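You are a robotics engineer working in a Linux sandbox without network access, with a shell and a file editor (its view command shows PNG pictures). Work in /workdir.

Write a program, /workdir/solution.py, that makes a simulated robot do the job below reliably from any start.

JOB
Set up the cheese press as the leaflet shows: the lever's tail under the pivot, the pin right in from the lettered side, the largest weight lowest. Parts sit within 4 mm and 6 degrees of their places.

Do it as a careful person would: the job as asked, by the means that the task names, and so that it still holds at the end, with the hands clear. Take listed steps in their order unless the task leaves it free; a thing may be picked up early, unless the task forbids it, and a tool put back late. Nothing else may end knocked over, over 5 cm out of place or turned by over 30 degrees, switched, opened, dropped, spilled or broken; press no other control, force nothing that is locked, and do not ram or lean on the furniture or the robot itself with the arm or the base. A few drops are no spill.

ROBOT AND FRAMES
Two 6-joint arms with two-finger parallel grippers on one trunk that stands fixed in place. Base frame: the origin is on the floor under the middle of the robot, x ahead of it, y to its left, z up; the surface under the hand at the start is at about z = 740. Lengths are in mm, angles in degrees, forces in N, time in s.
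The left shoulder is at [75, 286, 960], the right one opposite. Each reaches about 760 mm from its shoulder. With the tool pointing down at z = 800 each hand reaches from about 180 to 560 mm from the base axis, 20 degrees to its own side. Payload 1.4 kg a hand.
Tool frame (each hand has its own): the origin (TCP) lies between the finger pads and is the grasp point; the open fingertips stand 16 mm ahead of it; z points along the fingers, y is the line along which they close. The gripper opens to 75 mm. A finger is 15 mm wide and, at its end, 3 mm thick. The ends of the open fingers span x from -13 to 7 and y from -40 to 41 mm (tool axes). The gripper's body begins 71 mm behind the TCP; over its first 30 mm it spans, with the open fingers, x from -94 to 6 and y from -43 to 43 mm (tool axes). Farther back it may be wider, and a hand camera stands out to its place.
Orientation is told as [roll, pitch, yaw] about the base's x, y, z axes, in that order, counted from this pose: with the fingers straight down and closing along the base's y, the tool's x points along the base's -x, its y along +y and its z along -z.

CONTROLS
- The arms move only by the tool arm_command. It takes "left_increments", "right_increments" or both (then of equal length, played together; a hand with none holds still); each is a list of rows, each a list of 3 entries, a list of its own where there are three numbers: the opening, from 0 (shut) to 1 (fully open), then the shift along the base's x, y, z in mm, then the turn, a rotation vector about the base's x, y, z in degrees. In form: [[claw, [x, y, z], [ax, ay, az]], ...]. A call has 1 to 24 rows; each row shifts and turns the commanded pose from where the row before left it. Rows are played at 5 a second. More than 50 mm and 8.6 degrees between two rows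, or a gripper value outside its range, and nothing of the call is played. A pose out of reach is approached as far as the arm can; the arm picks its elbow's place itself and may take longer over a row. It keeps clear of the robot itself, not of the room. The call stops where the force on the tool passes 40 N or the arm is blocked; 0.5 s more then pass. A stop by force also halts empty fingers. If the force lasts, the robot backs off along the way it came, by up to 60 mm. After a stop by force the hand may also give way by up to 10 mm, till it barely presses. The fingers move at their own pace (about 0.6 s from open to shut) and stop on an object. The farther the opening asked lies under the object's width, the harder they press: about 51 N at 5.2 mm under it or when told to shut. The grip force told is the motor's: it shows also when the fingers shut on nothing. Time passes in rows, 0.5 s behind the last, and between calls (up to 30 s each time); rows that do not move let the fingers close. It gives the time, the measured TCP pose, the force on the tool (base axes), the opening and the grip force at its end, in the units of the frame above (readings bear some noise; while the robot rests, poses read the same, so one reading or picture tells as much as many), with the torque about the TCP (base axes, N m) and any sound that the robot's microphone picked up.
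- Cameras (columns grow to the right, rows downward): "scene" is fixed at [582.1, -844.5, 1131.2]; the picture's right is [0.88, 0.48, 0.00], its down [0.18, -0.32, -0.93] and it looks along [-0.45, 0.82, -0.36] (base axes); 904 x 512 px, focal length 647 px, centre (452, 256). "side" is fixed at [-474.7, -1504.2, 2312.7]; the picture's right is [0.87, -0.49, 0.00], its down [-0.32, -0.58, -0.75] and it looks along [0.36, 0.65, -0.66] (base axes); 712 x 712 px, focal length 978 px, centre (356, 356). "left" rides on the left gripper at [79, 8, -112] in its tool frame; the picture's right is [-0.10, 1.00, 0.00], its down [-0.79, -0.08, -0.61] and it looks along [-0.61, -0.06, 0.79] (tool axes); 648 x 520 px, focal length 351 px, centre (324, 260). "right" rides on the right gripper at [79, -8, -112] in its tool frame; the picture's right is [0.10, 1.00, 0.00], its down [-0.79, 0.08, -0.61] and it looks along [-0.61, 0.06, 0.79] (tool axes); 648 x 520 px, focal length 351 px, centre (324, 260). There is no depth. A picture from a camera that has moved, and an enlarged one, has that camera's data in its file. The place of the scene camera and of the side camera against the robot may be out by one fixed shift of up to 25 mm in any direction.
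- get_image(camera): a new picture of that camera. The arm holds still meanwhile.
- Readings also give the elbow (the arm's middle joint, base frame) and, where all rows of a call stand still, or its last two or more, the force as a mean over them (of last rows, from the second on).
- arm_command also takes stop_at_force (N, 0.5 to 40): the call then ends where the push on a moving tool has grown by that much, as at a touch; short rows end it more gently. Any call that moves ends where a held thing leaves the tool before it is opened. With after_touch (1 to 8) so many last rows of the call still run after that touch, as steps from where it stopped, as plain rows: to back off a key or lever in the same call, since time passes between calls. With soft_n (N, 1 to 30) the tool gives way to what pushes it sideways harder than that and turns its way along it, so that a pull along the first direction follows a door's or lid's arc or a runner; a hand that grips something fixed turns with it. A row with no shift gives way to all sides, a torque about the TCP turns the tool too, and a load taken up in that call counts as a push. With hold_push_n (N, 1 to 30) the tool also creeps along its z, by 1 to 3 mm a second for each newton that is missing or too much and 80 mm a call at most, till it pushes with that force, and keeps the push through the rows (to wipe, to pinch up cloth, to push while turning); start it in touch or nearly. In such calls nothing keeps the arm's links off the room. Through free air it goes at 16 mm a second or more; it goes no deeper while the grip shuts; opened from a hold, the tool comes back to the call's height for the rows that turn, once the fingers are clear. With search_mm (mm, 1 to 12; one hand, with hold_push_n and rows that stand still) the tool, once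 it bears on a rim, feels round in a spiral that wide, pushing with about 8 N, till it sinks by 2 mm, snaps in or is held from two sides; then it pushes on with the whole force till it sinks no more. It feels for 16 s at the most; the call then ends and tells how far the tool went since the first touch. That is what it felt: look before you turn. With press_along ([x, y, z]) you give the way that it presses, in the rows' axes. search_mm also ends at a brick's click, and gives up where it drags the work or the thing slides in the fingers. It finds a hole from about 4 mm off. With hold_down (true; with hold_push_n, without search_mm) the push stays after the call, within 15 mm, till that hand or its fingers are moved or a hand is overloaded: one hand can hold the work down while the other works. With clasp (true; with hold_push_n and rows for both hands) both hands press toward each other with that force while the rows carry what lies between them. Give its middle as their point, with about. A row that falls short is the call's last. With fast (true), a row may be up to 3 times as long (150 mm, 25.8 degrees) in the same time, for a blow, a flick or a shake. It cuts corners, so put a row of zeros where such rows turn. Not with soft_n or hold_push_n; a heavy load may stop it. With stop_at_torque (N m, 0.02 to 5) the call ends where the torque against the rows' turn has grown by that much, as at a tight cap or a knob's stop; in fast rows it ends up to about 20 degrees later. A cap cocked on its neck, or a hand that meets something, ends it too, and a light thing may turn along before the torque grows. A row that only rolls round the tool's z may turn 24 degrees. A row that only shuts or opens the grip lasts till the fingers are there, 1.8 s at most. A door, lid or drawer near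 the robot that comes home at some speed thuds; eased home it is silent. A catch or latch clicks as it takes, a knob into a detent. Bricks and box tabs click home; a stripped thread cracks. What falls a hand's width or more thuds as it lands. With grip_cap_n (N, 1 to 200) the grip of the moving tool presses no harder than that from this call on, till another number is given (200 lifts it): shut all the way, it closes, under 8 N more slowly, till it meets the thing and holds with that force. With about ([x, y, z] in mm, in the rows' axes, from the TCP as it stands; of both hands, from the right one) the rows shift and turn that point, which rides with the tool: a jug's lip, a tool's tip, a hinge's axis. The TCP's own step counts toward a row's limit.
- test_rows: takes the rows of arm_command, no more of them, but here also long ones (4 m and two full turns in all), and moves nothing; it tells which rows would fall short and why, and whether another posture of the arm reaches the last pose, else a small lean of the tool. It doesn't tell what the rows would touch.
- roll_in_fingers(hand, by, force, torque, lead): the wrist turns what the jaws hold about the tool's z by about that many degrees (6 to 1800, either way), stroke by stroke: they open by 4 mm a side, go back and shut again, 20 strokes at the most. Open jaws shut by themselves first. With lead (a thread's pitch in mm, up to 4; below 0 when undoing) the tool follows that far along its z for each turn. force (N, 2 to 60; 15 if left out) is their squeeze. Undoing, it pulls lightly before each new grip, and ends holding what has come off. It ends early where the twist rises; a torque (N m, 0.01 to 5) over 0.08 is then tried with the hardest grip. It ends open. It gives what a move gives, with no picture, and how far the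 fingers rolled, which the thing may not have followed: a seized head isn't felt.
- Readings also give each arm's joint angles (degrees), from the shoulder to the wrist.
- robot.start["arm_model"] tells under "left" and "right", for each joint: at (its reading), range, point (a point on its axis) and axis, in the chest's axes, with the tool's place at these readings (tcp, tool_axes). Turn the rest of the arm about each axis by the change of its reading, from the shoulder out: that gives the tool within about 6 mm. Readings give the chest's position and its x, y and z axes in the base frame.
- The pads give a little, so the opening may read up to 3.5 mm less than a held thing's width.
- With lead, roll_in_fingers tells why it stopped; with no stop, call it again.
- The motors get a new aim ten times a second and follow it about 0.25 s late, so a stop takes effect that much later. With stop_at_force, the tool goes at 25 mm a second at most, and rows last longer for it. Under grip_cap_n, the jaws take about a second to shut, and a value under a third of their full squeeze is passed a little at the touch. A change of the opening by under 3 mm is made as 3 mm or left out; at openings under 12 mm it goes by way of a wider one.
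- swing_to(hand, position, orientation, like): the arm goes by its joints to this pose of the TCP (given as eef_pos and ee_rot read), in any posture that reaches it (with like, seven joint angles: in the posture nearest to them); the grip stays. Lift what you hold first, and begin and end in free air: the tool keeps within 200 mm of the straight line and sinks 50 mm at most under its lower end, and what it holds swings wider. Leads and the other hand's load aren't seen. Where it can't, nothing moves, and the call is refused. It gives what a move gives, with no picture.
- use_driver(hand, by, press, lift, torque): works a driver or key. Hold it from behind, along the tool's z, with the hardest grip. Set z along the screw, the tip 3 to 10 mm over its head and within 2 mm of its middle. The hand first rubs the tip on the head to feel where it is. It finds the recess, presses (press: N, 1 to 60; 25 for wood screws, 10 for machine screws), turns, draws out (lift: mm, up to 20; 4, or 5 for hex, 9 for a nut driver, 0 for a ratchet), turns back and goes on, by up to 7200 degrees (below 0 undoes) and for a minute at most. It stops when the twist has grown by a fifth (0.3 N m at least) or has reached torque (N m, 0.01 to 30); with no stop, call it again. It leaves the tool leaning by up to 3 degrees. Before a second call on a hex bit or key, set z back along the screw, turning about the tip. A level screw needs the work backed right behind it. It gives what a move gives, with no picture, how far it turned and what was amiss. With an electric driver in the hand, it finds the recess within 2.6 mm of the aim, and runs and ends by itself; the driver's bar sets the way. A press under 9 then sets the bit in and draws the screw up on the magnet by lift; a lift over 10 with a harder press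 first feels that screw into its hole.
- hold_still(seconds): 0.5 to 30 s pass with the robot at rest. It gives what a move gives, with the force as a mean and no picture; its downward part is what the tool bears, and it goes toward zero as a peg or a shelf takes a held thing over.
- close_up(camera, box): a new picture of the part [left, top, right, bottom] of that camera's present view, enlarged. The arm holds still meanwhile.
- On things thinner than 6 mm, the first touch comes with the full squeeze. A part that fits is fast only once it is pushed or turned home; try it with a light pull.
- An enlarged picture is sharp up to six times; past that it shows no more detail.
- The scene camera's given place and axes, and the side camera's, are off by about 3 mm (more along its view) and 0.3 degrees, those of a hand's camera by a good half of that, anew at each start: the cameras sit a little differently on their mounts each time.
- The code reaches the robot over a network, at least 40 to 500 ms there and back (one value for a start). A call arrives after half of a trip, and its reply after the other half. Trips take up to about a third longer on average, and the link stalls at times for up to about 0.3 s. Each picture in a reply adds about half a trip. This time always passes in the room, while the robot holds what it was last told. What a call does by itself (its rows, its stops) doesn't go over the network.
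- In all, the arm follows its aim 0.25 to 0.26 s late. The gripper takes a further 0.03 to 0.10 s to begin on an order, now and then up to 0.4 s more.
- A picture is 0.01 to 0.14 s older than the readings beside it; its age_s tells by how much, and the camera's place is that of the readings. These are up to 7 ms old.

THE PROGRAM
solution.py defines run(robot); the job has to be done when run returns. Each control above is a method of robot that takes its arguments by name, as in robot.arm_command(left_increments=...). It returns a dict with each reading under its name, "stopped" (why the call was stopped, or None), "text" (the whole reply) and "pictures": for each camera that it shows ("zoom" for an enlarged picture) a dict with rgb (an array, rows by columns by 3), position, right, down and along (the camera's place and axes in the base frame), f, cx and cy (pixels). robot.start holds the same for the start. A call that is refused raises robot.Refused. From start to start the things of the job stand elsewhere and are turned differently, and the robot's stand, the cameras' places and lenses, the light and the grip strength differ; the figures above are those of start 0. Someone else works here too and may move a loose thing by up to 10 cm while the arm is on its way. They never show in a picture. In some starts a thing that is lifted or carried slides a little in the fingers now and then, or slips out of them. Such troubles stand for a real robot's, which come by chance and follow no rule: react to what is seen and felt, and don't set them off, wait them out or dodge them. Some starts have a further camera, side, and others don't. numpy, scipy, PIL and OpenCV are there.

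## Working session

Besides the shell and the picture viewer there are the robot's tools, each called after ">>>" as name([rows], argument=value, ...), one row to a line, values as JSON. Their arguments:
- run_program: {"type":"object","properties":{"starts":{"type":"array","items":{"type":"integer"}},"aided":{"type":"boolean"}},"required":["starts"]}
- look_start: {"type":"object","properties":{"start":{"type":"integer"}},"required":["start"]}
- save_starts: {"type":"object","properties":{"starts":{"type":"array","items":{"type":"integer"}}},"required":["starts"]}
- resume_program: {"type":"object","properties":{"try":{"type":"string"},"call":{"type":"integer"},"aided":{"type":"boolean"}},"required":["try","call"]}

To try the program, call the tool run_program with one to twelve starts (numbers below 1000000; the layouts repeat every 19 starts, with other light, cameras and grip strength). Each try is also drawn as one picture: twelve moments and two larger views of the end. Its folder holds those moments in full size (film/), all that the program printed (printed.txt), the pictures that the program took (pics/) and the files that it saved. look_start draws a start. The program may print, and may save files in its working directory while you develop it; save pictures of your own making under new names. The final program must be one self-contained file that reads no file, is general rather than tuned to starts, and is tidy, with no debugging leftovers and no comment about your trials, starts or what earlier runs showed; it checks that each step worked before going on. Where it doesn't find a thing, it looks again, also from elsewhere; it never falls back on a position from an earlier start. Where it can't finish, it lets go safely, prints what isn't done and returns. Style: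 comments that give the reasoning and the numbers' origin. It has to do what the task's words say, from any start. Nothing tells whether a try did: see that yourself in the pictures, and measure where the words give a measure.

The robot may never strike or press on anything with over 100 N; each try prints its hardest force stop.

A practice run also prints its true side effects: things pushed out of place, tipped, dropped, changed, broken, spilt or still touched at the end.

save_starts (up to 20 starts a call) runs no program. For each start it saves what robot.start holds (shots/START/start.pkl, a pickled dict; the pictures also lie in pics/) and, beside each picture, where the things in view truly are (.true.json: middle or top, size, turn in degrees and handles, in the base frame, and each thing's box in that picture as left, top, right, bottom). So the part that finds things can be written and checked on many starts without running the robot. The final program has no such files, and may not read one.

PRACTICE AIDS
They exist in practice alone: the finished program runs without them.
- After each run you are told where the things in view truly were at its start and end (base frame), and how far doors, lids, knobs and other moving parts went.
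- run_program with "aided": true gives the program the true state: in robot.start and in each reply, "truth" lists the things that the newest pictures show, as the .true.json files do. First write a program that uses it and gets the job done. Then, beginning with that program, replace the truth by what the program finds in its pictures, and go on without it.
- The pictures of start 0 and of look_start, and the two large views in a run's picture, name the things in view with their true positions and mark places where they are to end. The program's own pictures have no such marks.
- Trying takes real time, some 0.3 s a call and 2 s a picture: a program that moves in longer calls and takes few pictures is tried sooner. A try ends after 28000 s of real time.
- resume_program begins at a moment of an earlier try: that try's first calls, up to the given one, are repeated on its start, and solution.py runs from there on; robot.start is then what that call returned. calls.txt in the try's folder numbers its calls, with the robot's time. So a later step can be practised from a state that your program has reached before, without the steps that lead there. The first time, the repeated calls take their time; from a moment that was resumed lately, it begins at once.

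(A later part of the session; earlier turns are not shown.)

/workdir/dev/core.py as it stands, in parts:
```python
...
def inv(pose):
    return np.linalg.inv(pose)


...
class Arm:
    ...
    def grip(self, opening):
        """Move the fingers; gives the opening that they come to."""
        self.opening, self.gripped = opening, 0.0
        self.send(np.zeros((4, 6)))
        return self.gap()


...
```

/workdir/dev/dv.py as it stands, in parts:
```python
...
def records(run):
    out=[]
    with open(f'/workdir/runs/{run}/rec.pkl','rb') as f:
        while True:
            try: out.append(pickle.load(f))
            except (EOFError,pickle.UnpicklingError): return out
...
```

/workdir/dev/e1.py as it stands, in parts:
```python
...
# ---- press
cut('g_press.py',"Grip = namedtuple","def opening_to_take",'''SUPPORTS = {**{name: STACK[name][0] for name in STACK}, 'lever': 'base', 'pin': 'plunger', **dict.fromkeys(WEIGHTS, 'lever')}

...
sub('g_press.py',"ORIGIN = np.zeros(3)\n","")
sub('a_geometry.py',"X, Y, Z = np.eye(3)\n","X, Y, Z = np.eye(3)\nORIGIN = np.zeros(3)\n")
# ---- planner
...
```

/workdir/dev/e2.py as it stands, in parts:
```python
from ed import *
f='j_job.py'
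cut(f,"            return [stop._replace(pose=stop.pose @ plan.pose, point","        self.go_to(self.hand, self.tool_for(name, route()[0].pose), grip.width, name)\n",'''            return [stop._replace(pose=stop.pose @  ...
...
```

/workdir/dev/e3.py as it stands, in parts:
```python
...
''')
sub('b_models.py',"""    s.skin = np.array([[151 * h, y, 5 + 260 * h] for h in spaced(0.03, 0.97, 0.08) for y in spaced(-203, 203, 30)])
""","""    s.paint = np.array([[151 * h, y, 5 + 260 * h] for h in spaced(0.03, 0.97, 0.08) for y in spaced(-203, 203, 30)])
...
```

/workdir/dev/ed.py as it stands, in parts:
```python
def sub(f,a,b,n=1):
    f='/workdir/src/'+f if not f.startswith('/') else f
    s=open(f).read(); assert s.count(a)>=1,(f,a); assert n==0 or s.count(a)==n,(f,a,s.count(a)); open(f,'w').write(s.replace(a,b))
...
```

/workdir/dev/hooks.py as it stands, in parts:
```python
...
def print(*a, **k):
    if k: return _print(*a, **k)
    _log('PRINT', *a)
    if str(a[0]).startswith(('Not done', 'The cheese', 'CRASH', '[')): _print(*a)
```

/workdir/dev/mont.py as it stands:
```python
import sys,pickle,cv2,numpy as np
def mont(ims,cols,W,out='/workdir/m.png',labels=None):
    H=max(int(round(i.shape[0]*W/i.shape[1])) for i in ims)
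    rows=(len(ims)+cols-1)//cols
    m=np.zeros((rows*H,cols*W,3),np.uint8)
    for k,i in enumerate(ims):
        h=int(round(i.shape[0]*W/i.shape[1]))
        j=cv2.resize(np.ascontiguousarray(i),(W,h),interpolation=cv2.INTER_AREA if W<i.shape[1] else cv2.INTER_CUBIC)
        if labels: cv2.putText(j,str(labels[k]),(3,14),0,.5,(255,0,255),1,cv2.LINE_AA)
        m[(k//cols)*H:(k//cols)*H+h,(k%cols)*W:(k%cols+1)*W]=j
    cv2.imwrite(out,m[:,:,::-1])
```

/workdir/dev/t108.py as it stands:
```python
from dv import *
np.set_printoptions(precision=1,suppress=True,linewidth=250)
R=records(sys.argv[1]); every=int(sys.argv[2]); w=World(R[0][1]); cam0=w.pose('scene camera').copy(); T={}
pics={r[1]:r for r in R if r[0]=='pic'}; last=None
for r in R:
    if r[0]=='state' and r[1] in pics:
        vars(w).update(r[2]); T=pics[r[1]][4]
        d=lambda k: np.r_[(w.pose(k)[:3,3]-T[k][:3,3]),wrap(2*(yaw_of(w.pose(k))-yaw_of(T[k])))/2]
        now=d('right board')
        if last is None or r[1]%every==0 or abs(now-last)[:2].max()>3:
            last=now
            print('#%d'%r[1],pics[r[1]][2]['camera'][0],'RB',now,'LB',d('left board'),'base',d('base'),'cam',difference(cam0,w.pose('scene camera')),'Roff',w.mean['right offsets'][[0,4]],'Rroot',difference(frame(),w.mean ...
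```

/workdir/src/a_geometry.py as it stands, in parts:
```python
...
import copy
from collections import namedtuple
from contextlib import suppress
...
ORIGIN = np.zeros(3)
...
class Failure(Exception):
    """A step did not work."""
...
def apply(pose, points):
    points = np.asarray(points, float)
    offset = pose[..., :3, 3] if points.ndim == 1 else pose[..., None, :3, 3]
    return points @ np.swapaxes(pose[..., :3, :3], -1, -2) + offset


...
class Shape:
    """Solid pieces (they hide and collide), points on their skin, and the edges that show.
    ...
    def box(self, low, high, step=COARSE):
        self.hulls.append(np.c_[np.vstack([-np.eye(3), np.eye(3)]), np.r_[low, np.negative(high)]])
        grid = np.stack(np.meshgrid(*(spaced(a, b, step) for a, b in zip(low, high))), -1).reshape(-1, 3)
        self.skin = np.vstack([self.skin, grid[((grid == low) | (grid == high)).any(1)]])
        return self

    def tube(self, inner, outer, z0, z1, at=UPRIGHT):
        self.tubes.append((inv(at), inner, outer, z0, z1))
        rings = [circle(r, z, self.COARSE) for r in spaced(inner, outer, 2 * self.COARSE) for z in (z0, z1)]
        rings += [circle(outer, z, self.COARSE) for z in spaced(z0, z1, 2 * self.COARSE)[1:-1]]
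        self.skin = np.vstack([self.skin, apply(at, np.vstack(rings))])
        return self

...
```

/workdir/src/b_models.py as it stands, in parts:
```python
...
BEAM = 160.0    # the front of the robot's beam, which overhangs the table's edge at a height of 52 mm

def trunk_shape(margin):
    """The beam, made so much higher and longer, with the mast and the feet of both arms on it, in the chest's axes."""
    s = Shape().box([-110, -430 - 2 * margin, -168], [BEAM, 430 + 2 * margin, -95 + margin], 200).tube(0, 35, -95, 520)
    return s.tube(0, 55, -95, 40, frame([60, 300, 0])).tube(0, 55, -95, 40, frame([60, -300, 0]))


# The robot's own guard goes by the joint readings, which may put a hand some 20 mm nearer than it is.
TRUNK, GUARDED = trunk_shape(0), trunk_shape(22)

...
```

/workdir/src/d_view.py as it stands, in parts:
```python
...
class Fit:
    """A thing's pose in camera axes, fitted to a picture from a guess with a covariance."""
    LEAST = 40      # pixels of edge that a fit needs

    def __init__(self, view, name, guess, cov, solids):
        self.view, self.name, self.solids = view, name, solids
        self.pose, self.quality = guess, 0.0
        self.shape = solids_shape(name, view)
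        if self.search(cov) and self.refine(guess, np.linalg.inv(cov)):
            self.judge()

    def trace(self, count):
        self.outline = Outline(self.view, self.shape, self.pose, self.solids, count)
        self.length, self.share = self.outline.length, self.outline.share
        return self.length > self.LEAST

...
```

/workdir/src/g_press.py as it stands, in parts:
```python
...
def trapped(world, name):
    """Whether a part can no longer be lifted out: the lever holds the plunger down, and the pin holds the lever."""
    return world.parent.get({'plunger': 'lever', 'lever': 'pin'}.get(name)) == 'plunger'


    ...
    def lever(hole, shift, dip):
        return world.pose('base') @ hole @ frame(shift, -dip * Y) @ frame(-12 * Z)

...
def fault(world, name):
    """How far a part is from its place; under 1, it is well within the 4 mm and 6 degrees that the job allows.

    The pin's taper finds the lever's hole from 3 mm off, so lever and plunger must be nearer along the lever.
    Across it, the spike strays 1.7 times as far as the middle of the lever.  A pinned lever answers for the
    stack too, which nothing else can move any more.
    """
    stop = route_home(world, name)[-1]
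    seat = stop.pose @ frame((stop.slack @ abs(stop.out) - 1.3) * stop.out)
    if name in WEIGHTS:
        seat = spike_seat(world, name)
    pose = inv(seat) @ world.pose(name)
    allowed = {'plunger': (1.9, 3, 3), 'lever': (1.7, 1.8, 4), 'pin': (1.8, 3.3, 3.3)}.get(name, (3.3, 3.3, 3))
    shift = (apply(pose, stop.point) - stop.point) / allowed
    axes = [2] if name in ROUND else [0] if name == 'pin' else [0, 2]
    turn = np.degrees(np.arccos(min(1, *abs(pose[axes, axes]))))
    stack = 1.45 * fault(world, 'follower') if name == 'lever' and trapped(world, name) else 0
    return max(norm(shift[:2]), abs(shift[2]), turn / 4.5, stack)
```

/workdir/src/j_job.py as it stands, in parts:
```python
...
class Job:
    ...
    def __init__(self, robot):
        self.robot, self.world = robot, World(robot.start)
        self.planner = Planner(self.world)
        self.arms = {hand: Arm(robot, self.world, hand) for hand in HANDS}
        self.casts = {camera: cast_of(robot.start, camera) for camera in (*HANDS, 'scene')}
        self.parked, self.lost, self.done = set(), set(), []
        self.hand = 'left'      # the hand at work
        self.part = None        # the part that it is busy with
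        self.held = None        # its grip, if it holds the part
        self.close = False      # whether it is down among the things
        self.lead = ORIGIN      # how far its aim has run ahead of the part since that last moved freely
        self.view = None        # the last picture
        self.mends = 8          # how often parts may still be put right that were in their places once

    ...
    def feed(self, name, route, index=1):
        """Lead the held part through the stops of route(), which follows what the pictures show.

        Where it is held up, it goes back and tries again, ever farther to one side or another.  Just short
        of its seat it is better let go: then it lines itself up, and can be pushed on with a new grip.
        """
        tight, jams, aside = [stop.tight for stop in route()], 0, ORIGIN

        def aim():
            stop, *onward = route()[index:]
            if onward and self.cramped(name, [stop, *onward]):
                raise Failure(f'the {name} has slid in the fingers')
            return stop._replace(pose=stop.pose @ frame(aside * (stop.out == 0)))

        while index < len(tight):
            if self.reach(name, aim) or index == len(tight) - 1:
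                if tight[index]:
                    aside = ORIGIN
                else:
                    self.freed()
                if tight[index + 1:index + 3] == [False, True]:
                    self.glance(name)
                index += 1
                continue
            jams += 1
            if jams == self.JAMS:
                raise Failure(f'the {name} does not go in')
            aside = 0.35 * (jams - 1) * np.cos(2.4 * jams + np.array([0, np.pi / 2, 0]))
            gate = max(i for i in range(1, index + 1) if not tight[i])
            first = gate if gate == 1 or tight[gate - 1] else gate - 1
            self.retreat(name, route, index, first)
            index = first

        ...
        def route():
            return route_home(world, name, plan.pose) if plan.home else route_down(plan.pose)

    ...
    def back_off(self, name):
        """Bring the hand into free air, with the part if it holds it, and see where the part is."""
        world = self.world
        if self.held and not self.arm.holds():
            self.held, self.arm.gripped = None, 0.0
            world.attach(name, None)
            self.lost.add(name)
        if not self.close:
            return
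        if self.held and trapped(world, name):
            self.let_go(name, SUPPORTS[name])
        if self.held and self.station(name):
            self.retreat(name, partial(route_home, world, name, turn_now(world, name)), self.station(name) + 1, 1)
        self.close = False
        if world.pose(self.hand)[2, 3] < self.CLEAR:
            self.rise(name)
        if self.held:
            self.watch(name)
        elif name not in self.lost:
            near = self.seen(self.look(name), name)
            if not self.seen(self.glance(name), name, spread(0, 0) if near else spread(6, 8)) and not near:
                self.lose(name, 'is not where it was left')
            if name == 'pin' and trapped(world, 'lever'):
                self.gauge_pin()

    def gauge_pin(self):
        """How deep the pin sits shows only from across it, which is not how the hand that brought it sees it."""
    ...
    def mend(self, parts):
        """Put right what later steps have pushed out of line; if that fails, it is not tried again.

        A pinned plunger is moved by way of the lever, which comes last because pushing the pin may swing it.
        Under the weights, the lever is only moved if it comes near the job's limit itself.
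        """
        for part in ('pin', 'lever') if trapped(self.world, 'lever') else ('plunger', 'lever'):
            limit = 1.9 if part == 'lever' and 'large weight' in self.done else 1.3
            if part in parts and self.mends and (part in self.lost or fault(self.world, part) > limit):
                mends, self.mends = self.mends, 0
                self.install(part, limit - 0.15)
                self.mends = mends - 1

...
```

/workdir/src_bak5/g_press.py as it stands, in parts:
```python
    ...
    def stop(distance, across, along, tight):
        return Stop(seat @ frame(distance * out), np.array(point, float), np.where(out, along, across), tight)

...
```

```bash
cd /workdir/dev; cat > t110.py <<'EOF'
from dv import *
np.set_printoptions(precision=1,suppress=True,linewidth=200)
for run in sys.argv[1:]:
    R=records(run); last=None; n=0; print(run)
    for r in R:
        if r[0] in('call','pic'): n+=1
        if r[0]=='pic' and 'pin' in r[4] and 'plunger' in r[4]:
            T=r[4]; p=(inv(T['base'])@T['pin'])[:3,3]; q=(inv(T['base'])@T['plunger'])[:3,3]; d=p[1]-q[1]+17
            if abs(p[0])<6 and abs(p[2]-150)<5 and d>-8 and (last is None or abs(d-last)>0.6): print('  c%d'%n,'pin',p,'plunger',q,'out %.1f'%-d); last=d
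EOF
OMP_NUM_THREADS=1 python3 t110.py 038_start2014 038_start1007 038_start3040 038_start3044 038_start3051 038_start3058 028_start305 028_start309 028_start322; grep -c "== push lever" ../runs/038*/log.txt
```

```text
038_start2014
  c512 pin [  0.2 -14.4 149.5] plunger [-0.9  2.7 88.5] out 0.0
  c535 pin [  0.6 -18.4 151.5] plunger [-1.   0.7 88.5] out 2.1
  c538 pin [  0.4 -18.4 151.5] plunger [-0.1 -0.4 88.5] out 1.0
  c541 pin [  1.3 -19.5 151.5] plunger [ 0.9 -0.4 88.5] out 2.0
  c544 pin [  0.  -17.4 149.5] plunger [-0.   0.6 88.5] out 1.0
  c637 pin [  1.4 -17.5 149.5] plunger [ 1.   1.6 88.5] out 2.0
  c639 pin [  1.4 -17.5 149.5] plunger [ 1.   0.6 88.5] out 1.0
  c654 pin [  1.4 -17.5 148.5] plunger [ 0.   1.6 87.5] out 2.1
  c670 pin [  0.7 -16.4 149.5] plunger [ 0.   1.6 87.5] out 1.0
  c682 pin [  0.6 -17.4 149.5] plunger [ 0.   1.6 87.5] out 2.0
  c695 pin [  0.7 -16.4 148.5] plunger [-1.   1.7 86.5] out 1.1
  c699 pin [  0.6 -17.4 149.5] plunger [-1.   1.7 87.5] out 2.1
  c711 pin [  0.7 -16.4 149.5] plunger [-1.   1.7 87.5] out 1.1
  c752 pin [ -0.3 -16.4 149.5] plunger [-1.9  2.7 87.5] out 2.1
  c764 pin [ -2.1 -20.3 149.5] plunger [-2.1 -0.3 88.5] out 3.0
  c767 pin [ -1.9 -19.3 149.5] plunger [-2.1 -0.3 88.5] out 2.0
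  c770 pin [ -1.9 -19.3 149.5] plunger [-2.   0.7 88.5] out 3.0
  c773 pin [ -0.6 -18.4 149.5] plunger [-2.   0.7 88.5] out 2.1
  c788 pin [  2.3 -19.5 149.5] plunger [ 1.   0.6 87.5] out 3.1
  c792 pin [  2.3 -19.5 149.5] plunger [ 0.9 -0.4 87.5] out 2.1
  c799 pin [  3.3 -19.6 149.5] plunger [ 2.   0.5 87.5] out 3.1
  c815 pin [  0.5 -20.4 152.5] plunger [-0.   0.6 89.5] out 4.0
  c817 pin [  0.5 -20.4 152.5] plunger [-0.1 -0.4 89.5] out 3.0
  c823 pin [  0.2 -21.4 151.5] plunger [-0.1 -0.4 89.5] out 4.0
  c832 pin [  0.3 -20.4 149.5] plunger [-1.1 -0.3 88.5] out 3.1
  c838 pin [  0.3 -20.4 149.5] plunger [-1.   0.7 88.5] out 4.1
  c842 pin [  0.5 -19.4 149.5] plunger [-1.   0.7 87.5] out 3.1
038_start1007
  c389 pin [ -0.6 -21.4 151.5] plunger [-1.   0.7 88.5] out 5.0
  c392 pin [ -0.3 -16.4 150.5] plunger [-1.   0.7 88.5] out 0.0
  c396 pin [ -0.6 -17.4 150.5] plunger [-1.   0.7 88.5] out 1.0
038_start3040
  c424 pin [ -1.4 -22.3 151.5] plunger [-2.   0.7 88.5] out 6.0
  c425 pin [ -1.4 -22.3 151.5] plunger [-2.   1.7 88.5] out 7.0
  c427 pin [ -1.1 -17.3 150.5] plunger [-2.   1.7 88.5] out 2.0
  c431 pin [ -1.3 -17.3 149.5] plunger [-2.   0.7 88.5] out 1.0
  c526 pin [ -0.6 -18.4 149.5] plunger [-2.   0.7 88.5] out 2.1
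  c569 pin [ -0.6 -17.4 149.5] plunger [-2.   0.7 87.5] out 1.1
038_start3044
  c428 pin [  0.7 -23.5 149.5] plunger [-0.  -1.5 88.5] out 5.0
  c431 pin [  0.3 -17.5 150.5] plunger [-0.1 -0.5 88.5] out -0.0
  c530 pin [  0.2 -19.5 149.5] plunger [-1.  -1.6 88.5] out 0.9
  c534 pin [  0.1 -18.5 149.5] plunger [-1.  -1.6 87.5] out -0.1
  c571 pin [  0.2 -19.5 149.5] plunger [-1.  -1.6 87.5] out 0.9
038_start3051
  c405 pin [ -0.3 -25.2 150.5] plunger [-0.1 -2.3 88.5] out 6.0
  c408 pin [ -0.  -18.2 149.5] plunger [-1.1 -1.2 88.5] out 0.0
  c413 pin [ -1.7 -19.2 150.5] plunger [-1.1 -1.2 88.5] out 1.0
  c454 pin [ -0.9 -18.2 150.5] plunger [-0.1 -1.3 88.5] out -0.0
  c507 pin [ -1.1 -19.2 149.5] plunger [-0.1 -1.3 88.5] out 1.0
038_start3058
  c393 pin [  2.8 -21.5 150.5] plunger [ 0.6  3.5 88.5] out 7.9
  c395 pin [  2.4 -13.4 149.5] plunger [ 0.5  4.5 88.5] out 0.9
  c396 pin [  2.2 -12.4 149.5] plunger [ 0.5  4.5 88.5] out -0.1
  c399 pin [  1.9 -14.4 150.5] plunger [ 0.6  3.5 88.5] out 0.9
  c414 pin [  1.1 -15.6 149.5] plunger [ 0.6  3.5 88.5] out 2.1
  c429 pin [ -1.4 -17.9 149.5] plunger [ 0.2  0.4 88.5] out 1.2
  c433 pin [  1.  -18.5 149.5] plunger [ 1.2  0.5 88.5] out 2.1
  c514 pin [  1.  -17.6 149.5] plunger [ 1.2  0.5 88.5] out 1.1
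  c523 pin [  1.2 -18.5 149.5] plunger [ 1.2  0.5 88.5] out 2.1
  c540 pin [  0.  -17.7 149.5] plunger [-0.8  0.2 87.5] out 0.9
  c568 pin [  0.2 -18.7 149.5] plunger [-0.8  0.2 87.5] out 1.9
../runs/038_start1007/log.txt:0
../runs/038_start2014/log.txt:5
../runs/038_start3040/log.txt:1
../runs/038_start3044/log.txt:0
../runs/038_start3047/log.txt:0
../runs/038_start3048/log.txt:0
../runs/038_start3050/log.txt:0
../runs/038_start3051/log.txt:0
../runs/038_start3052/log.txt:0
../runs/038_start3056/log.txt:0
../runs/038_start3057/log.txt:0
../runs/038_start3058/log.txt:1Traceback (most recent call last):
  File "/workdir/dev/t110.py", line 4, in <module>
    R=records(run); last=None; n=0; print(run)
  File "/workdir/dev/dv.py", line 35, in records
    with open(f'/workdir/runs/{run}/rec.pkl','rb') as f:
         ~~~~^^^^^^^^^^^^^^^^^^^^^^^^^^^^^^^^^^^^^
FileNotFoundError: [Errno 2] No such file or directory: '/workdir/runs/028_start305/rec.pkl'
```

```bash
cd /workdir/dev; cat ed.py; sed -n 1,30p ../src/a_geometry.py; cat > e5.py <<'EOF'
from ed import *
sub('b_models.py','''def trunk_shape(margin):
    """The beam, made so much higher and longer, with the mast and the feet of both arms on it, in the chest's axes."""
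    s = Shape().box([-110, -430 - 2 * margin, -168], [BEAM, 430 + 2 * margin, -95 + margin], 200).tube(0, 35, -95, 520)''',
'''def trunk_shape(margin, top):
    """The beam, made so much higher and longer, with the mast and the feet of both arms on it, in the chest's axes."""
    s = Shape().box([-110, -430 - 2 * margin, -168], [BEAM, 430 + 2 * margin, -95 + margin], 200).tube(0, 35, -95, top)''')
sub('b_models.py','''# The robot's own guard goes by the joint readings, which may put a hand some 20 mm nearer than it is.
TRUNK, GUARDED = trunk_shape(0), trunk_shape(22)''',
'''# What can hide things: the mast's upper half is left out, since the scene camera may sit on it.
TRUNK = trunk_shape(0, 200)
# What the arms keep off: the robot's own guard goes by the joint readings, which may put a hand 20 mm nearer than it is.
GUARDED = trunk_shape(22, 520)''')
sub('d_view.py','''    LEAST = 40      # pixels of edge that a fit needs
''','''    LEAST = 40      # pixels of edge that a fit needs
    POINTS = 8      # and points on them: more than the six values of a pose
''')
sub('d_view.py','return self.length > self.LEAST','return self.length > self.LEAST and len(self.outline.points) >= self.POINTS')
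sub('g_press.py','''    shift = (apply(pose, stop.point) - stop.point) / allowed
''','''    shift = (apply(pose, stop.point) - stop.point) / allowed
    if name != 'lever':     # which alone can sag; a part that seems to be past a hard seat is more likely misjudged
        shift -= 0.6 * min(0, shift @ stop.out) * stop.out
''')
sub('j_job.py','''        self.mends = 8  ''','''        self.jams = Counter()   # how often each part has been held up
        self.mends = 8  ''')
sub('j_job.py','''        Where it is held up, it goes back and tries again, ever farther to one side or another.  Just short
        of its seat it is better let go: then it lines itself up, and can be pushed on with a new grip.
        """
        tight, jams, aside = [stop.tight for stop in route()], 0, ORIGIN
''','''        Where it is held up, it goes back and tries again, in case the belief is off by a little: the aims
        lie on a sunflower spiral, 0.7 mm apart.  It goes back by up to three stops, so that the joints' play
        is taken up again before the hole.  Just short of its seat it is better let go: then it lines itself
        up, and can be pushed on with a new grip.
        """
        tight, last_jam = [stop.tight for stop in route()], self.jams[name] + self.JAMS

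        def spiral():
            turn = self.jams[name] % self.JAMS
            return 0.7 * np.sqrt(max(turn - 1, 0)) * np.cos(2.4 * turn + np.array([0, np.pi / 2, 0]))
''')
sub('j_job.py','''        while index < len(tight):
            if self.reach''','''        aside = spiral() * (index == 1)
        while index < len(tight):
            if self.reach''')
sub('j_job.py','''            jams += 1
            if jams == self.JAMS:
                raise Failure(f'the {name} does not go in')
            aside = 0.35 * (jams - 1) * np.cos(2.4 * jams + np.array([0, np.pi / 2, 0]))
            gate = max(i for i in range(1, index + 1) if not tight[i])
            first = gate if gate == 1 or tight[gate - 1] else gate - 1
''','''            self.jams[name] += 1
            if self.jams[name] == last_jam:
                raise Failure(f'the {name} does not go in')
            aside, gate = spiral(), max(i for i in range(1, index + 1) if not tight[i])
            first = max(gate - 2, 1, *(i + 1 for i in range(gate) if tight[i]))
''')
sub('j_job.py',"""            if name == 'pin' and trapped(world, 'lever'):
                self.gauge_pin()""","""            if name in ('pin', 'lever') and trapped(world, 'lever'):    # moving the lever works the pin out
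                self.gauge_pin()""")
sub('j_job.py','''        A pinned plunger is moved by way of the lever, which comes last because pushing the pin may swing it.
        Under the weights, the lever is only moved if it comes near the job's limit itself.
        """
        for part in ('pin', 'lever') if trapped(self.world, 'lever') else ('plunger', 'lever'):
            limit = 1.9 if part == 'lever' and 'large weight' in self.done else 1.3
''','''        A pinned plunger is moved by way of the lever.  Moving the pin or the lever may upset the other, so both
        are checked twice.  Under the weights they are only moved if they come near the job's limit itself.
        """
        limit = 1.9 if 'large weight' in self.done else 1.3
        for part in ('pin', 'lever') * 2 if trapped(self.world, 'lever') else ('plunger', 'lever'):
''')
sub('a_geometry.py','from collections import namedtuple','from collections import Counter, namedtuple')
EOF
PYTHONPATH=. python3 e5.py; grep -n "class Failure" -A4 ../src/*.py
```

```text
def sub(f,a,b,n=1):
    f='/workdir/src/'+f if not f.startswith('/') else f
    s=open(f).read(); assert s.count(a)>=1,(f,a); assert n==0 or s.count(a)==n,(f,a,s.count(a)); open(f,'w').write(s.replace(a,b))
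def cut(f,a,b,new):
    f='/workdir/src/'+f if not f.startswith('/') else f
    s=open(f).read(); i=s.index(a); j=s.index(b,i+1) if b else len(s); open(f,'w').write(s[:i]+new+s[j:])
"""Set up the lever cheese press in the order of its leaflet.

Every thing has a solid model.  One Kalman filter holds the poses of the things and the errors of
both arms, and corrects them from the edges in each picture.  Grips and ways are searched with the
arm's kinematics and the same models.  Lengths are in mm, angles in degrees; a pose is a 4 x 4 matrix.
"""
import copy
from collections import namedtuple
from contextlib import suppress
from functools import cached_property, lru_cache, partial

import cv2
import numpy as np
from scipy.linalg import block_diag
from scipy.spatial import ConvexHull
from scipy.spatial.transform import Rotation

X, Y, Z = np.eye(3)
ORIGIN = np.zeros(3)
HANDS = {'left': 1, 'right': -1}    # with the sign of their side's y
TABLE = 740.0                       # height of the table top, from the task
DOWN = np.diag([-1.0, 1.0, -1.0])   # tool axes at roll = pitch = yaw = 0, from the task


class Failure(Exception):
    """A step did not work."""


# ---------------------------------------------------------------------------------------- geometry

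../src/a_geometry.py:25:class Failure(Exception):
../src/a_geometry.py-26-    """A step did not work."""
../src/a_geometry.py-27-
../src/a_geometry.py-28-
../src/a_geometry.py-29-# ---------------------------------------------------------------------------------------- geometry
```

```bash
cd /workdir; ls; wc -l src/*.py; diff -r src_bak15 src | head -300
```

```text
build.py
dev
final_v14.py
m.png
pics
runs
shots
show_truth.py
solution.py
src
src_bak10
src_bak11
src_bak12
src_bak13
src_bak14
src_bak15
src_bak15pre
src_bak5
src_bak6
src_bak7
src_bak8
src_bak9
start0
   266 src/a_geometry.py
   184 src/b_models.py
    75 src/c_chain.py
   203 src/d_view.py
   205 src/e_belief.py
   164 src/f_world.py
   246 src/g_press.py
   211 src/h_planner.py
    89 src/i_arm.py
   568 src/j_job.py
  2211 total
diff -r src_bak15/a_geometry.py src/a_geometry.py
8c8
< from collections import namedtuple
---
> from collections import Counter, namedtuple
diff -r src_bak15/b_models.py src/b_models.py
163c163
< def trunk_shape(margin):
---
> def trunk_shape(margin, top):
165c165
<     s = Shape().box([-110, -430 - 2 * margin, -168], [BEAM, 430 + 2 * margin, -95 + margin], 200).tube(0, 35, -95, 520)
---
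>     s = Shape().box([-110, -430 - 2 * margin, -168], [BEAM, 430 + 2 * margin, -95 + margin], 200).tube(0, 35, -95, top)
169,170c169,172
< # The robot's own guard goes by the joint readings, which may put a hand some 20 mm nearer than it is.
< TRUNK, GUARDED = trunk_shape(0), trunk_shape(22)
---
> # What can hide things: the mast's upper half is left out, since the scene camera may sit on it.
> TRUNK = trunk_shape(0, 200)
> # What the arms keep off: the robot's own guard goes by the joint readings, which may put a hand 20 mm nearer than it is.
> GUARDED = trunk_shape(22, 520)
diff -r src_bak15/d_view.py src/d_view.py
128a129
>     POINTS = 8      # and points on them: more than the six values of a pose
140c141
<         return self.length > self.LEAST
---
>         return self.length > self.LEAST and len(self.outline.points) >= self.POINTS
diff -r src_bak15/g_press.py src/g_press.py
240a241,242
>     if name != 'lever':     # which alone can sag; a part that seems to be past a hard seat is more likely misjudged
>         shift -= 0.6 * min(0, shift @ stop.out) * stop.out
diff -r src_bak15/j_job.py src/j_job.py
29a30
>         self.jams = Counter()   # how often each part has been held up
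309,310c310,313
<         Where it is held up, it goes back and tries again, ever farther to one side or another.  Just short
<         of its seat it is better let go: then it lines itself up, and can be pushed on with a new grip.
---
>         Where it is held up, it goes back and tries again, in case the belief is off by a little: the aims
>         lie on a sunflower spiral, 0.7 mm apart.  It goes back by up to three stops, so that the joints' play
>         is taken up again before the hole.  Just short of its seat it is better let go: then it lines itself
>         up, and can be pushed on with a new grip.
312c315,319
<         tight, jams, aside = [stop.tight for stop in route()], 0, ORIGIN
---
>         tight, last_jam = [stop.tight for stop in route()], self.jams[name] + self.JAMS
> 
>         def spiral():
>             turn = self.jams[name] % self.JAMS
>             return 0.7 * np.sqrt(max(turn - 1, 0)) * np.cos(2.4 * turn + np.array([0, np.pi / 2, 0]))
319a327
>         aside = spiral() * (index == 1)
330,331c338,339
<             jams += 1
<             if jams == self.JAMS:
---
>             self.jams[name] += 1
>             if self.jams[name] == last_jam:
333,335c341,342
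<             aside = 0.35 * (jams - 1) * np.cos(2.4 * jams + np.array([0, np.pi / 2, 0]))
<             gate = max(i for i in range(1, index + 1) if not tight[i])
<             first = gate if gate == 1 or tight[gate - 1] else gate - 1
---
>             aside, gate = spiral(), max(i for i in range(1, index + 1) if not tight[i])
>             first = max(gate - 2, 1, *(i + 1 for i in range(gate) if tight[i]))
453c460
<             if name == 'pin' and trapped(world, 'lever'):
---
>             if name in ('pin', 'lever') and trapped(world, 'lever'):    # moving the lever works the pin out
500,501c507,508
<         A pinned plunger is moved by way of the lever, which comes last because pushing the pin may swing it.
<         Under the weights, the lever is only moved if it comes near the job's limit itself.
---
>         A pinned plunger is moved by way of the lever.  Moving the pin or the lever may upset the other, so both
>         are checked twice.  Under the weights they are only moved if they come near the job's limit itself.
503,504c510,511
<         for part in ('pin', 'lever') if trapped(self.world, 'lever') else ('plunger', 'lever'):
<             limit = 1.9 if part == 'lever' and 'large weight' in self.done else 1.3
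---
>         limit = 1.9 if 'large weight' in self.done else 1.3
>         for part in ('pin', 'lever') * 2 if trapped(self.world, 'lever') else ('plunger', 'lever'):
```

```bash
cd /workdir; cat src/j_job.py | sed -n 1,330p
```

```text
# ----------------------------------------------------------------------------------------- the job

class Job:
    # Tool poses (x, y, z, lean, yaw) from which the left hand sees its half of the table; the right hand
    # takes their mirror images.  They pass over the press's post and short of the leaflet.
    LOOKOUTS = [(330, 300, 1020, 15, 0), (400, 440, 1005, 0, -75), (440, 290, 1000, 0, -90), (400, 150, 1000, 0, -100)]
    PARKING = (260, 430, 1000, 0, 0)
    CLEAR = 975.0   # at this height the tool is 50 mm over the post, the highest thing that it works near
    TROUBLES = 12   # so many things may go wrong with one part before the job is given up
    JAMS = 7        # so often a part is led to the same hole in one go
    FRICTION = 4.5  # by so much the aim can turn back before the joints follow
    # How a held part may slip from one picture to the next: most easily by pivoting between the pads.
    SLIP = spread([0.3, 0.2, 0.3], [0.25, 0.6, 0.25])
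    # How far a touch may move a part in the press against the one below: a third of its play.
    PLAY = {**dict.fromkeys(ORDER, spread([0.4, 0.4, 0.05], [0.1, 0.1, 0.4])),
            'plunger': spread([0.3, 0.3, 0.5], [0.7, 0.7, 1.0]), 'lever': spread([0.3, 0.3, 0.15], [0.5, 0.7, 1.0])}

    def __init__(self, robot):
        self.robot, self.world = robot, World(robot.start)
        self.planner = Planner(self.world)
        self.arms = {hand: Arm(robot, self.world, hand) for hand in HANDS}
        self.casts = {camera: cast_of(robot.start, camera) for camera in (*HANDS, 'scene')}
        self.parked, self.lost, self.done = set(), set(), []
        self.hand = 'left'      # the hand at work
        self.part = None        # the part that it is busy with
        self.held = None        # its grip, if it holds the part
        self.close = False      # whether it is down among the things
        self.lead = ORIGIN      # how far its aim has run ahead of the part since that last moved freely
        self.view = None        # the last picture
        self.jams = Counter()   # how often each part has been held up
        self.mends = 8          # how often parts may still be put right that were in their places once

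    @property
    def arm(self):
        return self.arms[self.hand]

    # Getting about

    @staticmethod
    def lookout(hand, x, y, z, lean, yaw):
        return frame([x, HANDS[hand] * y, z], rot(HANDS[hand] * yaw * Z) @ rot(-lean * Y) @ DOWN)

    def park(self, hand):
        if hand not in self.parked:
            way = self.planner.way(hand, self.lookout(hand, *self.PARKING), 75)
            self.arms[hand].opening = 75
            self.arms[hand].travel(way)
            self.parked.add(hand)

    def go_to(self, hand, tool, opening, short=0):
        """Travel to a tool pose, or stop so far short of it, with the other arm out of the way."""
        load = self.held and self.part
        for other in HANDS.keys() - {hand}:
            self.park(other)
        self.hand = hand
        self.parked.discard(hand)
        way = self.planner.way(hand, tool, opening, load)
        while short and len(way) > 1 and norm(self.world.flange(hand, way[-1])[:3, 3] - tool[:3, 3]) < short:
            back = way[-2] - way[-1]
            way = way[:-1] if norm(back) < 2 else np.vstack([way[:-1], way[-1] + unit(back)])
        self.arm.opening = 0 if load else opening
        self.arm.travel(way)

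    # Looking

    def picture(self, camera):
        picture = self.robot.get_image(camera=camera)['pictures'][camera]
        self.view = View(camera, picture, self.world.posture, self.casts[camera])
        return self.view

    def survey(self):
        """Look over the table with both hands, and find everything on it."""
        world, views = self.world, {hand: [] for hand in HANDS}
        for hand in reversed(HANDS):
            for lookout in self.LOOKOUTS:
                self.go_to(hand, self.lookout(hand, *lookout), 75)
                views[hand].append(self.picture(hand))
                world.support(self.view, hand, 0)   # the fingers tell how the camera sits
        self.park('left')
        left, right = views['left'] + views['right'], views['right'] + views['left']
        scene, now = self.picture('scene'), world.posture
        # Large plain things come first and put the arms right.  The leaflet covers its own drawings of the small
        # parts, and the boards tell where those lie.
        stages = [((8, 3), [('mold', right), ('follower', right), ('pan', left), ('plate', left), ('lever', left)]),
                  ((0.5, 0.1), [('base', right[3::-1] + left[:4]), ('right board', right[:4]), ('left board', left[:4]),
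                                ('leaflet', right + [scene])]),
                  ((2, 2), [(name, right + [scene]) for name in (*WEIGHTS, 'pin', 'plunger', 'holder')])]
        halves, area = {'right board': ((120, -640), (760, 0)), 'left board': ((120, 0), (760, 640))}, EVERYWHERE
        for doubt, wanted in stages:
            for name, pictures in wanted:
                if not world.find(name, pictures, searches(name, doubt, halves.get(name, area))):
                    self.lost.add(name)
            for view in right + [scene]:
                world.study(view)
            if 'right board' in world.mean:
                board = apply(world.pose('right board'), SHAPES['right board'].skin)[:, :2]
                area = board.min(0) - 30, board.max(0) + 30
        world.assume(now)
        self.planner.fixtures += [(shape, world.pose(name)) for name, shape in RESTS.items() if name in world.mean]

    def look(self, name=None):
        """Take a picture with the hand at work; gives the fits.  The named part may have shifted a little."""
        if name:
            self.world.loosen(name, spread(0.3, 0.3))
        return self.world.study(self.picture(self.hand), self.lost)

    def zoom(self, camera, point, reach):
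        """Take an enlarged picture that reaches so far to either side of a point; gives the fits."""
        whole = self.robot.start['pictures'][camera]
        point = apply(inv(self.world.pose(camera + ' camera')), point)
        size, scale = np.array(whole['rgb'].shape[1::-1]), whole['f'] / max(point[2], 1)
        half = size * np.clip(reach * scale / size[0], 1 / 12, 1 / 2)
        centre = np.clip(point[:2] * scale + [whole['cx'], whole['cy']], half, size - half)
        reply = self.robot.close_up(camera=camera, box=np.r_[centre - half, centre + half].round().astype(int).tolist())
        self.view = View(camera, reply['pictures']['zoom'], self.world.posture, self.casts[camera])
        return self.world.study(self.view, self.lost)

    def glance(self, name):
        """Look at a thing and its surroundings with the scene camera, which sees them from another side."""
        return self.zoom('scene', apply(self.world.pose(name), SHAPES[name].middle), SHAPES[name].radius + 110)

    def seen(self, fits, name, doubt=spread(6, 8), about=None):
        """Whether the last picture shows the thing, if need be somewhat off its place."""
        if name in fits and fits[name].taken:
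            return True
        twin = self.world.copy()
        twin.loosen(name, doubt, about)
        if twin.support(self.view, name, 0.1) <= 0:
            return False
        vars(self.world).update(vars(twin))
        return True

    def sees(self, name):
        """Whether a part is about where it was, by the hand's camera or else by the scene camera."""
        middle, reach = apply(self.world.pose(name), SHAPES[name].middle), SHAPES[name].radius + 30
        return (self.seen(self.look(name), name) or self.seen(self.zoom(self.hand, middle, reach), name, spread(1, 1))
                or self.seen(self.glance(name), name, spread(1, 1)))

    def searches_near(self, name):
        """Someone may move a thing by 100 mm.  One that was dropped may also lie on the press, up to its top."""
        place = self.world.pose(name)[:2, 3]
        if name == 'base':
            return searches(name, (0.5, 0.1), (place - 130, place + 130))
        found, axis = searches(name, (3, 4), (place - 150, place + 150)), self.world.pose('base')[:2, 3]
        if norm(place - axis) < 130:
            top = max([0] + [self.world.pose(part)[2, 3] + SHAPES[part].skin[:, 2].max() - TABLE for part in self.done])
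            for level in np.arange(top, 30, -25):
                found += searches(name, (12, 6), (axis - 60, axis + 60), level)
        return found

    def outlooks(self, name):
        """Pictures that may show a lost thing: from where the hand is, by the scene camera, then from the lookouts."""
        world, known = self.world, name in self.world.mean
        place = world.pose(name)[:3, 3] if known else np.array([400, 0, TABLE])

        def aside(entry):
            camera = self.lookout(entry[0], *entry[1]) @ world.mean[entry[0] + ' camera']
            return -unit(apply(inv(camera), place))[2] + 0.3 * (entry[0] != self.hand)

        self.look()
        yield self.view
        self.zoom('scene', place, SHAPES[name].radius + 130 if known else 1000)
        yield self.view
        hands = [self.hand] if self.held else HANDS
        for hand, lookout in sorted(((hand, pose) for hand in hands for pose in self.LOOKOUTS), key=aside):
            with suppress(Failure):
                self.go_to(hand, self.lookout(hand, *lookout), 75)
                self.look()
                yield self.view

    def locate(self, name):
        """Find a thing anew: first near its last place, with ever less proof being asked for, then anywhere."""
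        world, views = self.world, []
        near = self.searches_near(name) if name in world.mean else []
        for view in self.outlooks(name):
            views.insert(0, view)
            if len(views) < 6 and world.find(name, views, near, 1.5 * world.SURE / (2 + len(views)), 1):
                break
        else:
            if not world.find(name, views, searches(name, (0.5, 0.1) if name == 'base' else (3, 4)), world.SURE / 4):
                raise Failure(f'the {name} is nowhere to be seen')
        self.lost.discard(name)

    def lose(self, name, why):
        self.lost.add(name)
        raise Failure(f'the {name} {why}')

    # Leading a held part

    def tool_for(self, name, pose):
        """Where the tool has to be for the part that it holds to have this pose."""
        return pose @ inv(self.world.relative(name, self.hand)[0])

    def miss(self, name, stop):
        """The shift of the stop's point and the turn that would bring the part there, in the stop's axes."""
        return difference(inv(stop.pose) @ self.world.pose(name) @ frame(stop.point), frame(stop.point))

    def excess(self, name, stop):
        """By how much the part is farther from a stop than it may be; to be past it is no fault."""
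        miss = self.miss(name, stop)
        shift = miss[:3] - max(0, miss[:3] @ stop.out) * stop.out
        return max(*(abs(shift) - stop.slack), norm(miss[3:]) - 2.5)

    def station(self, name):
        """The number of the stop on its way home at which a part is; 0 if it is not in the press."""
        route = route_home(self.world, name, turn_now(self.world, name))
        gaps = [norm(self.miss(name, stop)) for stop in route]
        return np.argmin(gaps) if min(gaps) < 15 else 0

    def shake(self, name):
        """Allow for what a touch may have done to the parts in the press other than this one."""
        world = self.world
        for part in self.done:
            if part != name:
                world.loosen(part, self.PLAY[part])
        if 'lever' in self.done and name != 'lever':
            # However the plunger moves, the lever's tail stays in the slot and under the pivot.
            tail = np.array([[0, 1, 0, 0, 0, np.radians(PIVOT[0])], [0, 0, 1, 0, -np.radians(PIVOT[0]), 0]])
            world.update('lever', 'base', frame((PIN_HEIGHT - 12) * Z), tail, np.array([0, 0.6]), np.eye(2) * 0.7 ** 2)
        if 'lever' in self.done and 'pin' not in self.lost:
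            # A pin in both cheeks lies along their holes.  That tells its distance from a camera, and so its depth.
            pin = world.relative('pin', 'plunger')[0]
            if norm(pin[:3, 3] - HOLE) < 33:
                lean = np.degrees(np.cross(pin[:3, 0], Y * np.sign(pin[1, 0])))
                along = frame(HOLE + pin[1, 3] * Y, rot(lean) @ pin[:3, :3])
                world.constrain('pin', 'plunger', along, [0.6, 90, 0.6], [1.3, 90, 1.3])

    def watch(self, name, touch=False, point=ORIGIN):
        """Look at the held part, and at a point of it more closely if it is one of the small parts; gives the fits."""
        world = self.world
        world.loosen(name, self.SLIP * (4 if touch else 1), PAD)
        if touch:
            self.shake(name)
        whole = fits = self.look()
        if name == 'pin':   # of which the whole picture shows too little
            fits = self.zoom(self.hand, apply(world.pose(name), point), 60)
        if not self.seen(fits, name, 10 ** 2 * self.SLIP, PAD):
            self.seen(fits, name, 25 ** 2 * self.SLIP, PAD)
        if self.close and name in ('plunger', 'lever', *WEIGHTS):
            self.zoom(self.hand, apply(world.pose(name), point), 60)
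        return whole

    def step(self, name, stop, least=0, most=np.inf):
        """Move the held part towards a stop, advancing by no less and no more than so much.

        The joints stick and slip, so small corrections overshoot: they are made only in part.
        """
        change = self.miss(name, stop)
        ahead = -change[:3] @ stop.out
        across = change[:3] + ahead * stop.out
        change[:3] = across - unit(across) * min(0.3 * norm(across), 0.5) - np.clip(ahead, least, most) * stop.out
        change[3:] -= unit(change[3:]) * min(norm(change[3:]), 0.4)
        now = inv(stop.pose) @ self.world.pose(name) @ frame(stop.point)
        aim = stop.pose @ nudged(now, change)
        self.arm.glide(self.tool_for(name, aim @ frame(-stop.point)))
        self.watch(name, stop.tight or least < 0, stop.point)
        self.lead = self.lead + aim[:3, 3] - apply(self.world.pose(name), stop.point)

    def relax(self):
        """Take back the aim's lead, with which the arm presses like a spring, as far as friction does not hold it."""
        spring = self.lead - drawn(ORIGIN, self.lead, self.FRICTION)
        if norm(spring) > 1.5:
            self.lead = self.lead - spring
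            self.arm.send([np.r_[-spring / 3, ORIGIN]] * 3)

    def freed(self):
        """The part has moved freely.  If that was upwards, the aim has to cross the friction again on the way down."""
        self.lead = np.clip(self.lead[2], 0, self.FRICTION) * Z

    def reach(self, name, aim):
        """Bring the held part to the stop that aim() gives; False if something holds it up.

        Each mm of lead presses with 2.5 N from above, and with a fraction of that from the side.  The force
        readings bear up to 7 N of friction, so they are only a last guard.  In a hole, only the depth has to be met.
        """
        for tries in range(5):
            self.step(name, aim(), most=3 if tries and aim().tight else np.inf)
            if norm(self.arm.force * [0.6, 0.6, 1]) > 14:
                return False
            if self.excess(name, aim()) < 0 or aim().tight and norm(self.lead * [0.3, 0.3, 1]) > 5.5:
                break
        stop = aim()
        return self.excess(name, stop._replace(slack=np.maximum(stop.slack, LOOSE * stop.tight * (stop.out == 0)))) < 1.5

    def retreat(self, name, route, index, first):
        """Lead the held part back from before one stop to an earlier one.  If it sticks, it can be left there."""
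        self.relax()
        for back in range(index - 1, first - 1, -1):
            for tries in range(4):
                if self.miss(name, route()[back])[:3] @ route()[back].out < 2.5:
                    break
                self.step(name, route()[back], least=-np.inf)
            else:
                if route()[back].tight:
                    self.let_go(name, SUPPORTS[name])
                    raise Failure(f'the {name} sticks')
        self.freed()

    def cramped(self, name, stops):
        """Whether the part has slid so far in the fingers that the hand would strike something at these stops."""
        grip = self.held._replace(pose=self.world.relative(self.hand, name)[0])
        if norm(difference(self.held.pose, grip.pose)) < 5:
            return False
        poses = thinned(np.array([stop.pose for stop in stops]), 4)
        return np.isinf(self.planner.handling(self.hand, name, poses[None], [grip], opening_to_leave)).any()

    def feed(self, name, route, index=1):
        """Lead the held part through the stops of route(), which follows what the pictures show.

        Where it is held up, it goes back and tries again, in case the belief is off by a little: the aims
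        lie on a sunflower spiral, 0.7 mm apart.  It goes back by up to three stops, so that the joints' play
        is taken up again before the hole.  Just short of its seat it is better let go: then it lines itself
        up, and can be pushed on with a new grip.
        """
        tight, last_jam = [stop.tight for stop in route()], self.jams[name] + self.JAMS

        def spiral():
            turn = self.jams[name] % self.JAMS
            return 0.7 * np.sqrt(max(turn - 1, 0)) * np.cos(2.4 * turn + np.array([0, np.pi / 2, 0]))

        def aim():
            stop, *onward = route()[index:]
            if onward and self.cramped(name, [stop, *onward]):
                raise Failure(f'the {name} has slid in the fingers')
            return stop._replace(pose=stop.pose @ frame(aside * (stop.out == 0)))

        aside = spiral() * (index == 1)
        while index < len(tight):
            if self.reach(name, aim) or index == len(tight) - 1:
                if tight[index]:
```

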